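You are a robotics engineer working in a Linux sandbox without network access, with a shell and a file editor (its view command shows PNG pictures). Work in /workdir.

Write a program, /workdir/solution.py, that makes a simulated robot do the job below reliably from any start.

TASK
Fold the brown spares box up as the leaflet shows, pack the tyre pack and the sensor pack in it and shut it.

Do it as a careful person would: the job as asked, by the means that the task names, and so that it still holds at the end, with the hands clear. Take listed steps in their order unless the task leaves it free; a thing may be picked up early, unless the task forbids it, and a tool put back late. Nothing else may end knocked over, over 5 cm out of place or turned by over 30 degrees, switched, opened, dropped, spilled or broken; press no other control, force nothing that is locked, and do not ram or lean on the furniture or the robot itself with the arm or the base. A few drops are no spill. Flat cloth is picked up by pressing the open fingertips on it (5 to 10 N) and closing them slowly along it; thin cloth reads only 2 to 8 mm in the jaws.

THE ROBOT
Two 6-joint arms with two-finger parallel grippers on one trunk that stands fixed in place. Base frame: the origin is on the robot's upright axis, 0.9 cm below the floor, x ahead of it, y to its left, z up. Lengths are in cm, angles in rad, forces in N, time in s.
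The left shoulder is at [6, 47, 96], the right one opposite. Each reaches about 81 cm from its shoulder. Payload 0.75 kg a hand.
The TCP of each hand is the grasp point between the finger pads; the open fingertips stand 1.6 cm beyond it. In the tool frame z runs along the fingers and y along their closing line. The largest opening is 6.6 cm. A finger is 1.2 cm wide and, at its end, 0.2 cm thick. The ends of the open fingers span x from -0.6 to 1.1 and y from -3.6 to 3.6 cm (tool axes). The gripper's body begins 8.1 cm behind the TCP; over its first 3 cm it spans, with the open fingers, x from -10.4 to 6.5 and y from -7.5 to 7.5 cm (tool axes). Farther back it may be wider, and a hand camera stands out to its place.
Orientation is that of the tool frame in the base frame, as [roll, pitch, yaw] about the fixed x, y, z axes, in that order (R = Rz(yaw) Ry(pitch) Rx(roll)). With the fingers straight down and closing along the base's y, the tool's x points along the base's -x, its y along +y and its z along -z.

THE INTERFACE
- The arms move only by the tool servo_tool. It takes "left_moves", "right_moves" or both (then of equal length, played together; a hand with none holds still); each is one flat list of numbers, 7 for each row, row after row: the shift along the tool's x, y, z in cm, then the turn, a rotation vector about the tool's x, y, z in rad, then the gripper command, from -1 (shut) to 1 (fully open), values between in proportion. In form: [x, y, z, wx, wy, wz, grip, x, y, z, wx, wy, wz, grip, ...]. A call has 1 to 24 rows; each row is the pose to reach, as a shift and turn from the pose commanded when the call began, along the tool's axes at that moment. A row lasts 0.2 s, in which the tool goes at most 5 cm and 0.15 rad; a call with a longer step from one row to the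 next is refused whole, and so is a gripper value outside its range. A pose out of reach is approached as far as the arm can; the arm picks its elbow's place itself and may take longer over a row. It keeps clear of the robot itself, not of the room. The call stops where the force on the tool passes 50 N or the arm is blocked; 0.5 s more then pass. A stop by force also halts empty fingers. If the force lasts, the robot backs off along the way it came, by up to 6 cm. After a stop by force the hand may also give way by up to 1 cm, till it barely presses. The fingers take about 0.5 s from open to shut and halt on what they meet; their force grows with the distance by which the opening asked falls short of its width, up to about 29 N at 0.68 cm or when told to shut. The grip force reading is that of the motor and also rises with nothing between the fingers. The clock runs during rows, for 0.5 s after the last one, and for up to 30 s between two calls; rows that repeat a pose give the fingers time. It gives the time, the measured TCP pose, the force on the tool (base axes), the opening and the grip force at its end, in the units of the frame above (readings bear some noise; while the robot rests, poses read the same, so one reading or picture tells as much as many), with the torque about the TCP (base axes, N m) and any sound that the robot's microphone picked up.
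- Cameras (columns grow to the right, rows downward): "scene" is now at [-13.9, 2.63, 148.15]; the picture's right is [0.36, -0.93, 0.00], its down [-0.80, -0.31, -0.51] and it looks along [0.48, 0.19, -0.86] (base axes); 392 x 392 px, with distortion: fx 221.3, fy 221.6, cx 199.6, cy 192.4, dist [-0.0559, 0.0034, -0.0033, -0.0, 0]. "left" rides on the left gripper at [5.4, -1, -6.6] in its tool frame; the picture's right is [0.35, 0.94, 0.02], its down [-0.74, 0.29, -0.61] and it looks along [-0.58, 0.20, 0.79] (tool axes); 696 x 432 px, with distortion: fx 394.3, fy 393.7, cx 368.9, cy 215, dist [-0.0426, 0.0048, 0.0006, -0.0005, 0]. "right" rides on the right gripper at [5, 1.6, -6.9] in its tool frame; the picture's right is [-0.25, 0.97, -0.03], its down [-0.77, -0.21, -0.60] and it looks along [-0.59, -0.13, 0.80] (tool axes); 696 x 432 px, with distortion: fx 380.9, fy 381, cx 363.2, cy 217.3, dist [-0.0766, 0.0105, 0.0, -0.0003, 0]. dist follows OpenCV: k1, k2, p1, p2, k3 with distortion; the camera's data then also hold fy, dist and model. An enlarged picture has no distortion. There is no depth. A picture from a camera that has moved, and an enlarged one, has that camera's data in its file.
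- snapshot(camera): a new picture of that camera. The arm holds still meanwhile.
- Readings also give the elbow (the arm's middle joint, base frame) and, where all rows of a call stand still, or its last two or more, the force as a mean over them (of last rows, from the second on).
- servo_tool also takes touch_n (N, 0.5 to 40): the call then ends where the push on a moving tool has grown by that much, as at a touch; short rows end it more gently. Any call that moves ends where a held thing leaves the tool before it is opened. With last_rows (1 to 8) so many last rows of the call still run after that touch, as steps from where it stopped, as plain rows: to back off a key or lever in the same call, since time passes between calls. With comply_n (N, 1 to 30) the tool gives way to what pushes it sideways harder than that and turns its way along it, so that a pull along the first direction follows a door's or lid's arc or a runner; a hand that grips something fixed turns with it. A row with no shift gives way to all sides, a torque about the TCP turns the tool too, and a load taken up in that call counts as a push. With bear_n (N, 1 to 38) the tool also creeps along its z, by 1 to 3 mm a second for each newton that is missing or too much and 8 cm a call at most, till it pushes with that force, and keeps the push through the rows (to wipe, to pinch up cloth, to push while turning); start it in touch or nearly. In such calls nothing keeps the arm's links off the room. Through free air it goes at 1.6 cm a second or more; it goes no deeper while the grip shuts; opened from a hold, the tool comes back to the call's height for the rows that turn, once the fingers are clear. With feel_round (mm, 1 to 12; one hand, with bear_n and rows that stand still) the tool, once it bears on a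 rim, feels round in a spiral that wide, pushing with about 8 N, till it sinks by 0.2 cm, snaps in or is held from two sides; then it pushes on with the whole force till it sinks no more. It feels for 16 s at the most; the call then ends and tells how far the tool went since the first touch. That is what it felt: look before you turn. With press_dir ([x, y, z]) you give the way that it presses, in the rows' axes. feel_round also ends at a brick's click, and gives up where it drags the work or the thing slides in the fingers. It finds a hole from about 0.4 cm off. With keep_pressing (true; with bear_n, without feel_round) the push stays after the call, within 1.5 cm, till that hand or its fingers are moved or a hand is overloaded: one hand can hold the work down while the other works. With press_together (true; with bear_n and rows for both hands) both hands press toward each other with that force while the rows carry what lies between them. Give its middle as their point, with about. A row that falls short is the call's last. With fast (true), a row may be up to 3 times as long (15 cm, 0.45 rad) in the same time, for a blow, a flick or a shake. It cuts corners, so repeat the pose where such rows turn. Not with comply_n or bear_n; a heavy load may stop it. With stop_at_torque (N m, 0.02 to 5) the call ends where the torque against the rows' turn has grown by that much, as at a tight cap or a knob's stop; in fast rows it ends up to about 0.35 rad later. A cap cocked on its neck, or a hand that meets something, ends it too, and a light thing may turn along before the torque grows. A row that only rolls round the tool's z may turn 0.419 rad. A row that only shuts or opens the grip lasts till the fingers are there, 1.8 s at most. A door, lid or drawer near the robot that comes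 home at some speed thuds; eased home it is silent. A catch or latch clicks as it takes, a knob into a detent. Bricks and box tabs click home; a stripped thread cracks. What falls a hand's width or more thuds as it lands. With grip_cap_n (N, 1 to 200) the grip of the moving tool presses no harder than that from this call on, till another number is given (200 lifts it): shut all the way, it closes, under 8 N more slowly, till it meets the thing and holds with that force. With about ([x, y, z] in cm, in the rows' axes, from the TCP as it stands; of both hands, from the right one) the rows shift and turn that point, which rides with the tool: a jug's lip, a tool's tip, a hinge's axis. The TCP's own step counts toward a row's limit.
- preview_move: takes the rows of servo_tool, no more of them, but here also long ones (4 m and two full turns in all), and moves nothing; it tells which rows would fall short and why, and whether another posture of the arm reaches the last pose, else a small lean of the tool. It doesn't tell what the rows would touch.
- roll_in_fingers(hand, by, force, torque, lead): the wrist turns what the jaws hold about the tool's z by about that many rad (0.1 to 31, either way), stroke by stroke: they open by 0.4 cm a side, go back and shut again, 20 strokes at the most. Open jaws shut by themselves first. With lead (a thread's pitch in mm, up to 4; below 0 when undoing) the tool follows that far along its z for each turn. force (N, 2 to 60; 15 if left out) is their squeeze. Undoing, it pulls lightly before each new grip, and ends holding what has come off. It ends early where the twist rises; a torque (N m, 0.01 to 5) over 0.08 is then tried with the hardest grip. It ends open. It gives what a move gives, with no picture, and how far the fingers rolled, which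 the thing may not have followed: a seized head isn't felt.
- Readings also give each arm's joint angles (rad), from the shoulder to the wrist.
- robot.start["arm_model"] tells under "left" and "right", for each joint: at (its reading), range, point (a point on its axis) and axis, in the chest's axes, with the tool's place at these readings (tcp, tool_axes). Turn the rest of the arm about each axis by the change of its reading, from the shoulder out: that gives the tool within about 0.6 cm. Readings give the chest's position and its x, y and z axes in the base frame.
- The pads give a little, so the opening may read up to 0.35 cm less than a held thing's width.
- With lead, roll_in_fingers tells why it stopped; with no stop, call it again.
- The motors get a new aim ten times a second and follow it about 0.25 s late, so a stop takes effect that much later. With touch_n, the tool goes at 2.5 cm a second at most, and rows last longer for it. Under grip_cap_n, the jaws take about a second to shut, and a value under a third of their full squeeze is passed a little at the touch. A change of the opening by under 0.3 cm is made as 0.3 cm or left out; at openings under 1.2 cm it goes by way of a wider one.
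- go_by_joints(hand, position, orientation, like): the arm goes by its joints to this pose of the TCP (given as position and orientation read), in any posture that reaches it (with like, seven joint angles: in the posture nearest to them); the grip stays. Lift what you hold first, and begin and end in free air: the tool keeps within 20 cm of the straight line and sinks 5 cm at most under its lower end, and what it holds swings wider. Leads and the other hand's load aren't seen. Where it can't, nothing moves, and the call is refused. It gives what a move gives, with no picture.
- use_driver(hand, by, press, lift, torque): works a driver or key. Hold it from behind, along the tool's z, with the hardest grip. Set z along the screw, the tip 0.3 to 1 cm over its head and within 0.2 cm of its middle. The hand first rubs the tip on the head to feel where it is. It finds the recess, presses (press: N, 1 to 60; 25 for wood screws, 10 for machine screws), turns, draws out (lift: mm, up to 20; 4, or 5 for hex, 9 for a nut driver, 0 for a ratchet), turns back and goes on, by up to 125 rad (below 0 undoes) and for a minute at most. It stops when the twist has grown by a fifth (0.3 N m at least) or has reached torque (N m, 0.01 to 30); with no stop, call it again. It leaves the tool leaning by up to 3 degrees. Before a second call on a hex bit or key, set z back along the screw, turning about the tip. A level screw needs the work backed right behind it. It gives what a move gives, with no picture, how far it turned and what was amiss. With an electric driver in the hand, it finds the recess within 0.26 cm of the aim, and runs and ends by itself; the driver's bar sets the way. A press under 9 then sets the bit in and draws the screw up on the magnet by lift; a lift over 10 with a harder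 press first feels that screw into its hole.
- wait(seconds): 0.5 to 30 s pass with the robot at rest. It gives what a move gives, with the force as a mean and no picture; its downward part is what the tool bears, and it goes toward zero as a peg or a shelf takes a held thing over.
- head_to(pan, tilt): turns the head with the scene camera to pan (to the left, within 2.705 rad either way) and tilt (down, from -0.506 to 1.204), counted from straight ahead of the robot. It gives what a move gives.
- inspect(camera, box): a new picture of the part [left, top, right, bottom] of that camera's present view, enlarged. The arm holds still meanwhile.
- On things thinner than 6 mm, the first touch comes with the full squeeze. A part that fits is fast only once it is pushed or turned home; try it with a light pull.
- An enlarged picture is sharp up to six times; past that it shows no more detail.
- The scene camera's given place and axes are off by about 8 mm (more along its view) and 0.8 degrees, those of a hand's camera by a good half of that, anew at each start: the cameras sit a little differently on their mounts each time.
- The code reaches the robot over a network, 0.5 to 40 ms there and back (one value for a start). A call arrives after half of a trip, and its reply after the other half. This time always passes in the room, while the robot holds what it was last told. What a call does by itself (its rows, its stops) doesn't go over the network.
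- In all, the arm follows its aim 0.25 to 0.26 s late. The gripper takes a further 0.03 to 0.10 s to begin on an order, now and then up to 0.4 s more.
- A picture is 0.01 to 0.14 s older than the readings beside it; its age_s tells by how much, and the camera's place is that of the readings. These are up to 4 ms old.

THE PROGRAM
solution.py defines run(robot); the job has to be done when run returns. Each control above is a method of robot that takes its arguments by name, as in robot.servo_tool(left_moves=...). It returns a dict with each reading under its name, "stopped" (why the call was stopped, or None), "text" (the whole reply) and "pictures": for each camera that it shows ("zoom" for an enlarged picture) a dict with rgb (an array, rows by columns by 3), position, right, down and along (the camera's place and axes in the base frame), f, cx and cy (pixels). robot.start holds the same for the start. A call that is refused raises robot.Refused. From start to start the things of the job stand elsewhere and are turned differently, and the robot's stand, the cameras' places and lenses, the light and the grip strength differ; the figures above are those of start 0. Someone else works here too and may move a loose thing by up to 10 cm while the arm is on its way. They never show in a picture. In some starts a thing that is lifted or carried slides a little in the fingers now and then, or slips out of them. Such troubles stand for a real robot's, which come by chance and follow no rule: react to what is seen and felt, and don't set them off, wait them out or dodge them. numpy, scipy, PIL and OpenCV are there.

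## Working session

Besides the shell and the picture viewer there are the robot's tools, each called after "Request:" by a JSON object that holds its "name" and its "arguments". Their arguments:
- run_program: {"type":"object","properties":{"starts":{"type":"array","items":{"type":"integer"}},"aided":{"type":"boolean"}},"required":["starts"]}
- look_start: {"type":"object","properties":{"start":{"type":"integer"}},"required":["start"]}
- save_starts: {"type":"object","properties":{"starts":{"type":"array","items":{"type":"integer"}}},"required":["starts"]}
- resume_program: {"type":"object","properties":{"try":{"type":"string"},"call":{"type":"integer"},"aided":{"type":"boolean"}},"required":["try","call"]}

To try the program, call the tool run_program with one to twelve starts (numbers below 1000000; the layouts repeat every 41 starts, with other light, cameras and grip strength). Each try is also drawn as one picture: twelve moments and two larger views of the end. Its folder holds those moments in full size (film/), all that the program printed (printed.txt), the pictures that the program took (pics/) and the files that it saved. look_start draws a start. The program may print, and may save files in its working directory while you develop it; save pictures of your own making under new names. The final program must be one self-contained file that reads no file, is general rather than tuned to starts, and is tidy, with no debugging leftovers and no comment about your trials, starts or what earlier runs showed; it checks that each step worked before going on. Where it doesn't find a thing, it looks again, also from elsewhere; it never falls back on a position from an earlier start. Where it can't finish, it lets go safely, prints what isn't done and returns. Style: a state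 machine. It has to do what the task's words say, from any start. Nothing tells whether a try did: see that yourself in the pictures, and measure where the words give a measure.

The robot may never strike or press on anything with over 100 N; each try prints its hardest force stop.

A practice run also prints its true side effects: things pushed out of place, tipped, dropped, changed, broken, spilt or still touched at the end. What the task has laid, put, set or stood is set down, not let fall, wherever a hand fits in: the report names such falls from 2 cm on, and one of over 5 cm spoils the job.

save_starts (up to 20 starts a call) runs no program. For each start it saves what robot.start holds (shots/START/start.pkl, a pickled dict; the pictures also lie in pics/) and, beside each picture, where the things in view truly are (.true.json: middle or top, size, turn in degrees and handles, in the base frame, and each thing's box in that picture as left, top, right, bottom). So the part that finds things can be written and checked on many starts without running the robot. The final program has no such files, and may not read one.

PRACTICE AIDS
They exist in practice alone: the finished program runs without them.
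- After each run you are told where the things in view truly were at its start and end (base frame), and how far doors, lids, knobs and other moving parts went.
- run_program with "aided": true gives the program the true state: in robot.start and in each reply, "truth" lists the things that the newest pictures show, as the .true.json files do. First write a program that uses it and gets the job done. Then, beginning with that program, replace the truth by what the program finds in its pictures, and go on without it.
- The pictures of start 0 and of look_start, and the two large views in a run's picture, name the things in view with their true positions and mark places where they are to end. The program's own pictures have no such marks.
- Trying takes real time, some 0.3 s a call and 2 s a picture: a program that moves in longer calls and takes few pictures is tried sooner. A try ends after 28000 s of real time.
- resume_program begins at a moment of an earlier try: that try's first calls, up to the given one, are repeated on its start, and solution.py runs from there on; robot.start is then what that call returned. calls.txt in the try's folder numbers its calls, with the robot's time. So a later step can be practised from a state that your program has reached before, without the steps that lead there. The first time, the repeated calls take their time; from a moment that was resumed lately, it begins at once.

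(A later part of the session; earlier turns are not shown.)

```bash
cd /workdir; ls; ls dev; wc src/*; cat dev/rs; cat dev/z; cat dev/o
```

```text
dev
out.txt
pics
runs
shots
solution.py
src
start0
L.py
a0.py
a1.py
a2.py
a3.py
a4.py
a5.py
a6.py
c1.py
ca.py
cv.py
e1.py
e2.py
e3.py
ed.py
f
fit0.py
lay.py
leaf.py
lib0.py
lib1.py
lib2.py
lint.py
mk
o
o2
p1.py
p2.py
pat
pk.py
plat.pkl
q
r.py
r_full.py
rooms.pkl
rs
s1.py
s2.py
s3.py
s4.py
s5.py
s6.py
sim.py
t1.py
t2.py
t3.py
t4.py
t5.py
u.py
v.py
x1.py
x2.py
x3.py
x4.py
x5.py
x6.py
x7.py
z
z_dev.py
   119    378   3188 src/a_head.py
   170    949   7247 src/b_arm.py
   172    905   7476 src/c_box.py
   289   1742  14511 src/d_see.py
   149    788   7037 src/e_room.py
   280   1324  12583 src/f_rig.py
    95    492   4467 src/g_calib.py
   611   3708  30859 src/h_scripts.py
   205   1131  10110 src/i_plan.py
   385   1785  18026 src/j_job.py
  2475  13202 115504 total
#!/usr/bin/env python3
# rs run call 'python settings' [extra files]: a dev build that goes on from a saved state (run '-' for none)
import sys,glob,pickle,subprocess
run,call,code,*extra=sys.argv[1:]
subprocess.run(['/workdir/dev/mk','dev',*extra])
with open('/workdir/solution.py','a') as f:
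    if run!='-':
        d=glob.glob(f'/workdir/runs/{run}*')[0]; g=glob.glob(f'/tmp/data/{run}*.st') or [d+'/states.pkl']; S=pickle.load(open(g[0],'rb'))
        f.write(f'\nDEV.resume={S[int(call)]!r}\nDEV.n={call}\n'); print(d)
    f.write('\n'+code+'\n')
#!/usr/bin/env python3
# z glob: one-line summaries of dev runs
import re,sys,glob
for d in sorted(glob.glob('/workdir/runs/'+sys.argv[1]+'*')):
    o=[]
    for l in open(d+'/out.txt'):
        l=l.strip()
        if '>' in l:
            s=l.split('> ')[-1]
            s=re.sub(r'shift.*','sh',s); s=re.sub(r'(clear|pack) (.).*',lambda m:m[1][0]+m[2],s)
            s=''.join(w[0] for w in s.split()) if ' ' in s else s
            o.append(s)
        elif 'MSG' in l: o.append('!'+re.sub(r'.*heard: |[\[\]\' ]','',l)[:40])
        elif not re.search(r' (cal|leaflet) ',l): o.append('{'+l[:110]+'}')
    print(d.split('/')[-1],' '.join(o))
#!/bin/bash
# o [n] [lines]: print out.txt of the last n runs, and keep their logs in /tmp/data
mkdir -p /tmp/data
for r in $(ls -d /workdir/runs/* | tail -${1:-1}); do b=$(basename $r); echo "== $b"; [ -f $r/log.pkl ] && mv $r/log.pkl /tmp/data/$b.pkl; [ -f $r/states.pkl ] && mv $r/states.pkl /tmp/data/$b.st; cut -c1-220 $r/out.txt | head -${2:-70}; done
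```

```bash
cd /workdir; cat src/j_job.py
```

```text
# ---------------------------------------------------------------- the job

@dataclass
class Creasing:
    """How far and how long a kind of crease is overfolded, to rest between `least` and `aim`."""
    least: float
    aim: float
    top: float
    dwell: float

    def learn(self, rest):
        wanted = self.top + np.clip((self.aim - rest) / 0.7, -12, 16)
        self.top = min(wanted, 168)
        self.dwell = min(self.dwell + 2 * (wanted - self.top), 30)


SIDES = [f'{side} side' for side in ACROSS]
FRONT_EARS = [f'{side} front ear' for side in ACROSS]
BACK_EARS = [f'{side} back ear' for side in ACROSS]
WINGS = [f'{side} wing' for side in ACROSS]
MOST_TRIES = {'survey': 3, 'calibrate': 6, 'look': 90, 'decide': 120, 'clear': 14, 'shift': 14, 'pack': 8,
              'lock': 10, 'recover': 14}
MOST_TRIES_PER_FOLD = 6
FAILED_FITS = (ValueError, IndexError, cv2.error)
RAISED_LID = 14
SPRUNG_OPEN = {'front wall': 36, 'wall top': 62, 'inner wall': 30}
HEAD_TILT = 0.98


class Job:
    """The state machine. Each state is a method that does its part and returns the next state."""

    def __init__(self, robot):
        self.rig = Rig(robot)
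        self.pan = self.box = self.planner = self.calibrated_at = None
        self.goal = self.work_area = self.later_area = self.fold_name = self.pack_name = self.taken_at = None
        self.packs, self.expected, self.tries = {}, {}, Counter()
        self.shifts_in_a_row, self.folds_tried, self.doubted_place = 0, [], BASE
        self.wall_worn = self.locked = False
        self.creasing = {'side': Creasing(82, 87, 150, 12), 'front ear': Creasing(76, 85, 146, 6),
                         'back ear': Creasing(87, 92, 153, 10), 'wing': Creasing(87, 93, 156, 8),
                         'flap': Creasing(44, 55, 116, 0.5)}

    def run(self):
        state = self.survey
        while state:
            try:
                self.count_try(state.__name__)
                state = state()
            except (Trouble, *FAILED_FITS) as trouble:
                print(f'{state.__name__}: {trouble}')
                state = self.recover
            except GiveUp as reason:
                state = self.give_up(reason)

    def count_try(self, state):
        name = self.fold_name if state == 'fold' else state
        self.tries[name] += 1
        if self.tries[name] > MOST_TRIES.get(name, MOST_TRIES_PER_FOLD):
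            raise GiveUp(f'"{name}" was tried too often')

    # -- what is known

    def is_rolled(self):
        angles = self.box.angles
        return angles['front wall'] > 78 and angles['wall top'] + angles['inner wall'] > 155

    def is_folded(self, name):
        angles, panel = self.box.angles, name.removesuffix(' lift')
        if self.is_rolled() and panel in (*SIDES, *FRONT_EARS, 'front wall', 'front', 'roll'):
            return True
        if panel in SIDES and any(angles[ear] > 30 for ear in carried_by(panel)[1:]):
            return True
        if name == 'back wall lift' and self.tries['flap'] and angles['flap'] > 30:
            return True
        if name == 'front wall lift' and angles['wall top'] + angles['inner wall'] > 38:
            return True
        if panel != name and panel in WINGS:
            comes_with_side = angles[panel.replace('wing', 'side')] < 12
            return comes_with_side or angles[panel] > (20 if self.tries[panel] else 5)
        if panel != name:
            return angles[panel] > 12
        if name in BACK_EARS and not self.is_folded('lock'):
            return angles[name] > 60
        if self.creasing_of(name):
            return angles[name] >= self.creasing_of(name).least - 2 * max(self.tries[name] - 2, 0)
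        return {'lid': True,
                'front': angles['front wall'] > 9 and angles['wall top'] + angles['inner wall'] > 38,
                'roll': False,
                'lock': self.locked and self.is_rolled(),
                'back wall': angles['back wall'] > 42 - 4 * self.tries[name],
                'shut': angles['back wall'] > 80 and angles['back wall'] + angles['lid'] > 176}[name]

    def creasing_of(self, name):
        return self.creasing.get(name.removeprefix('near ').removeprefix('far '))

    def folds_left(self):
        folds = [name for name in FOLDS if not self.is_folded(name)]
        lid_is_low = self.box.angles['back wall'] + self.box.angles['lid'] < RAISED_LID
        return ['lid', *folds] if lid_is_low and folds[0].endswith('lift') else folds

    def is_packed(self, name):
        """Whether a pack lies in the tray, off the walls and, if it can be helped, in its own half."""
        if name not in self.packs:
            return False
        corners = self.box.place.local(self.packs[name].corners())[:, :2]
        in_own_half = (corners[:, 0] * np.sign(PACK_SEATS[name].p[0])).min() > -1
        return abs(corners).max() < HALF_BASE - 1 and (in_own_half or not self.is_free(self.packs[name]))

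    def packs_outside(self):
        return {name: pack for name, pack in self.packs.items()
                if abs(self.box.place.local(pack.place.p)[:2]).max() > HALF_BASE}

    def is_free(self, pack):
        """Whether the open fingers have room on both sides of a pack."""
        fingers, card = pack.place(np.outer((-0.5, 0.5), FULL_OPENING * EY)), self.box.rims()[0]
        raised = card[card[:, 2] > self.rig.room.height + CARD]
        return ((norm((raised[:, None] - fingers)[..., :2]) > 2.5).all()
                and all(depth_inside(hull_of(other.corners()), fingers).max() < -1.2
                        for other in self.packs.values() if other is not pack))

    # -- states

    def survey(self):
        """Finds the blank, the table and the leaflet, to a few cm."""
        rig, height = self.rig, PLATFORM_TOP - 9
        rig.park()
        self.pan = (0.1, 0.3, -0.05)[self.tries['survey'] - 1]
        rig.call('head_to', pan=self.pan, tilt=HEAD_TILT)
        blank = search_box(rig.look_around(), Box(Frame.level(42, 12, height, 0)), reach=32, swing=50)
        self.tie_scene_to(fit_box(rig.overview, blank)[0])
        return self.calibrate

    def calibrate(self):
        """Ties the arms and all three cameras to the blank, which also tells the table's height."""
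        blank = calibrate_arms(self.rig, self.box)
        self.check_box_unmoved()
        self.tie_scene_to(blank)
        self.planner, self.calibrated_at = Planner(self.rig.room), blank.place
        return self.look

    def look(self):
        """With the hands out of the way, measures the box and the packs."""
        self.rig.park()
        self.see_box()
        if self.box.angles['back wall'] + self.box.angles['lid'] < 100:
            self.see_packs()
        return self.decide

    def decide(self):
        folds = self.folds_left()
        if 'shut' not in folds:
            print('The box is folded, packed and shut.')
            return None
        self.fold_name, outside = folds[0], self.packs_outside()
        self.pack_name = next((name for name in PACK_SIZES if not self.is_packed(name)), None)
        if self.fold_name == 'shut' and self.pack_name:
            self.work_area = self.later_area = hull_of(self.box.rims()[0])
            return self.pack
        self.goal = self.planner.place_for(folds, self.box, self.shifts_in_a_row)
        self.work_area = self.planner.area_for(folds[:1], way_between(self.box.place, self.goal, 5))
        self.later_area = self.planner.area_for(folds[:-1] or folds, [self.goal])
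        borne = np.interp(self.tries['clear'], (2, 5, 8, 10), (-1, 1.5, 3, 30))
        in_the_way = [name for name, pack in outside.items()
                      if depth_inside(self.work_area, pack.corners()).max() > borne]
        if in_the_way:
            self.pack_name = min(in_the_way, key=lambda name: outside[name].place.p[1])
            return self.clear
        if self.goal is not self.box.place:
            return self.shift
        strayed = self.box.place.distance(self.calibrated_at) > CALIBRATED_RANGE
        if strayed and self.box.is_flat() and self.tries['calibrate'] < MOST_TRIES['calibrate']:
            return self.calibrate
        return self.fold

    def clear(self):
        """Brings a pack to where it is out of the way and easy to take; pushes it, if it can't be taken."""
        pack = self.packs[self.pack_name]
        others = [other for other in self.packs_outside().values() if other is not pack]
        clearing = Clearing(self.rig.room, self.box, pack, others, self.work_area, self.later_area)
        seats = clearing.seats_to_carry_to() if self.is_free(pack) else []
        choices = [*(list(carrying_scripts(pack, seat, OVER_CARD)) for seat in seats),
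                   *(list(pack_push_scripts(pack, spot)) for spot in clearing.spots_to_push_to())]
        self.play_best(*(sparing(self.box, scripts) for scripts in choices[:10]), *choices)
        return self.look

    def shift(self):
        """Slides the box to where both arms can work on it."""
        box, goals = self.box, way_between(self.goal, self.box.place, 4)[:-1]
        self.shifts_in_a_row += 1
        if self.is_rolled():
            ways = [tray_slide_scripts]
        elif box.angles['lid'] >= RAISED_LID:
            ways = [lid_slide_scripts, base_slide_scripts]
        elif box.is_flat() and self.shifts_in_a_row % 3:
            ways = [towing_scripts, base_slide_scripts]
        else:
            ways = [base_slide_scripts]
        self.play_best(*(scripts(box, goal) for scripts in ways for goal in goals))
        return self.look

    def fold(self):
        name, creasing = self.fold_name, self.creasing_of(self.fold_name)
        manner = dict(top=creasing.top, dwell=creasing.dwell) if creasing else {}
        if name == 'roll':
            manner, self.rig.clicks = dict(worn=self.wall_worn), 0
        if name in ('lid', 'lock'):
            manner = dict(repeats=len(list(itertools.takewhile(name.__eq__, reversed(self.folds_tried)))))
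        self.folds_tried.append(name)
        self.expected, self.shifts_in_a_row = SPRUNG_OPEN if name == 'lock' else FOLDS[name].leaves, 0
        self.play_best(placed(script, self.box.place)
                       for script in FOLDS[name].scripts(self.box.angles, **manner))
        self.locked = self.rig.clicks >= TABS or self.tries['lock'] >= 7
        self.look()
        if creasing and self.box.angles[name] > 0.6 * creasing.aim:
            creasing.learn(self.box.angles[name])
        return self.decide

    def pack(self):
        if self.pack_name not in self.packs:
            raise GiveUp(f'the {self.pack_name} is nowhere to be seen')
        pack, seat = self.packs[self.pack_name], self.box.place @ PACK_SEATS[self.pack_name]
        scripts = sparing(self.box, carrying_scripts(pack, seat, OVER_WALLS))
        script = self.is_free(pack) and best_script(scripts, self.rig.room)
        if not script:
            return self.clear
        self.play(script)
        self.packs[self.pack_name] = replace(pack, place=seat)
        return self.look

    def recover(self):
        self.let_go()
        return self.look if self.planner else self.survey

    def give_up(self, reason):
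        self.let_go()
        left = self.folds_left() + [name for name in PACK_SIZES if not self.is_packed(name)] \
            if self.planner else ['everything']
        print(f'Stopped, because {reason}. Not done: {", ".join(left)}.')

    # -- parts of the states

    def play(self, script):
        self.rig.play(script, self)
        self.taken_at = None

    def play_best(self, *choices):
        for scripts in choices:
            script = best_script(scripts, self.rig.room)
            if script:
                return self.play(script)
        raise Trouble('the hands have no room for the next step')

    def let_go(self):
        with suppress(Trouble):
            self.put_pack_back()
        for hand in SIDE:
            if self.planner and not self.rig.is_parked(hand):
                with suppress(Trouble):
                    self.rig.back_off(hand)
        with suppress(Trouble):
            self.rig.park()

    def holds_pack(self):
        return abs(self.rig.tips('right').opening - self.packs[self.pack_name].size[1]) < 1

    def put_pack_back(self):
        """Sets a pack that is still in the fingers down where it was taken."""
        rig, taken_at, self.taken_at = self.rig, self.taken_at, None
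        if taken_at:
            rig.call('wait', seconds=1.5)
            if self.holds_pack():
                way = [key.raised_to(rig.room.height + OVER_WALLS + 1).opened(0)
                       for key in (rig.start_afresh('right'), taken_at)]
                rig.follow(move('right', *way, taken_at, grip=PACK_GRIP))

    def tie_scene_to(self, blank):
        """Corrects the scene camera so that it shows the flat blank at this place."""
        rig = self.rig
        picture = rig.look_at(blank.rims()[0], 5)
        given = picture.camera
        locate_camera(picture, blank)
        rig.scene_error @= given.inverse() @ picture.camera
        rig.card_colours['scene'] = card_colour(picture, blank)
        self.box, rig.room = blank, find_room(rig.look_around(), blank)

    def see_box(self):
        """Finds the box by the panels that the last work left alone, then measures its creases."""
        rig, box, agreement = self.rig, self.box, 0
        doubtful = {carried for name in self.expected for carried in carried_by(name)}
        sure = [name for name in PANELS if name not in doubtful]

        def look_at(box):
            picture = rig.look_at(np.r_[box.rims()[0], box.folded(self.expected).rims()[0]], 3)
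            rig.room.cover_leaflet(picture)
            return picture

        picture, likely = look_at(box), box.folded(self.expected)
        with suppress(Trouble):
            likely, agreement = fit_box(picture, likely, sure)
        if agreement < 0.7:
            likely = search_box(rig.look_around(), likely, 40, 50, sure)
            picture = look_at(box.at(likely.place))
            likely = fit_box(picture, search_box(picture, likely, 4, 4, sure), sure)[0]
        box = fit_creases(picture, rig.card_colours['scene'], box.at(likely.place), self.expected)
        box, agreement = fit_box(picture, box)
        if agreement < 0.5:
            raise Trouble('the box does not look as expected')
        self.box, self.expected = box, {}

    def see_packs(self):
        """Looks for each pack where it was, then all over the table, then with the head turned."""
        rig = self.rig
        for name in PACK_SIZES:
            last = self.packs.pop(name, None)
            pack = last and self.pack_near(name, last.place.p) or self.pack_in_view(name)
            if pack is None:
                for aside in (-0.6, 0.6, 0):
                    rig.call('head_to', pan=self.pan + aside, tilt=HEAD_TILT)
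                    rig.look_around()
                    pack = pack or self.pack_in_view(name, 60 * aside)
            if pack:
                self.packs[name] = pack

    def pack_in_view(self, name, middle=-18):
        room, tried = self.rig.room, []
        picture = self.rig.look_at(vec(44, middle, room.height)[None], 30)
        cover_raised_card(picture, self.box)
        for strength in COLOUR_STRENGTHS:
            for patch in pack_patches(picture, name, self.rig.card_colours['scene'], strength):
                spot = picture.on_level(patch, room.height + 1).mean(0)
                if depth_inside(room.table, spot) > -10 and all(norm(spot - other) > 3 for other in tried):
                    tried.append(spot)
                    pack = self.pack_near(name, spot)
                    if pack:
                        return pack

    def pack_near(self, name, spot, centred=False):
        picture, room = self.rig.look_at(spot[None], 11), self.rig.room
        cover_raised_card(picture, self.box)
        fits = [fit_pack(picture, patch, name, room.height) for strength in COLOUR_STRENGTHS
                for patch in pack_patches(picture, name, self.rig.card_colours['scene'], strength)[:1]]
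        misfit, pack = min(fits, key=lambda fit: fit[0], default=(np.inf, None))
        if misfit < 3 and room.off_leaflet(pack.place.p) > 0:
            centred = centred or norm(pack.place.p - spot) < 4
            return pack if centred else self.pack_near(name, pack.place.p, centred=True)

    # -- checks within scripts

    def check_box_unmoved(self):
        picture = self.rig.look_at(self.box.rims()[0], 3)
        self.rig.cover_arms(picture)
        box, agreement = fit_box(picture, self.box)
        if agreement < 0.45 or box.place.distance(self.box.place) > 1.1:
            raise Trouble('the box has moved')

    def check_pack_unmoved(self):
        """By the hand's camera; a place that the head's camera has confirmed since a doubt is trusted."""
        picture, pack = self.rig.look_from('right')[0], self.packs[self.pack_name]
        outline = hull_of(picture.project(pack.corners()))
        scale = norm(pack.place.p - picture.camera.p) / picture.focal[0]
        depths = [scale * depth_inside(outline, patch) for patch in
                  pack_patches(picture, self.pack_name, self.rig.card_colours['right'], COLOUR_STRENGTHS[1])]
        depths = [depth for depth in depths if depth.max() > 0]
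        agrees = depths and np.percentile(np.concatenate(depths), 10) > -0.8
        if not agrees and norm(pack.place.p - self.doubted_place.p) > 0.5:
            self.doubted_place = pack.place
            raise Trouble(f'the {self.pack_name} has moved')

    def check_pack_held(self):
        if not self.holds_pack():
            raise Trouble(f'the {self.pack_name} is not in the fingers')
        self.taken_at = self.rig.arms['right'].key

    def note_wall_worn(self):
        self.wall_worn = True

    def check_wall_held(self):
        if not 0.4 < self.rig.tips('right').opening < 1.5:
            self.expected = SPRUNG_OPEN
            raise Trouble('the front wall is not in the fingers')


def run(robot):
    Job(robot).run()
```

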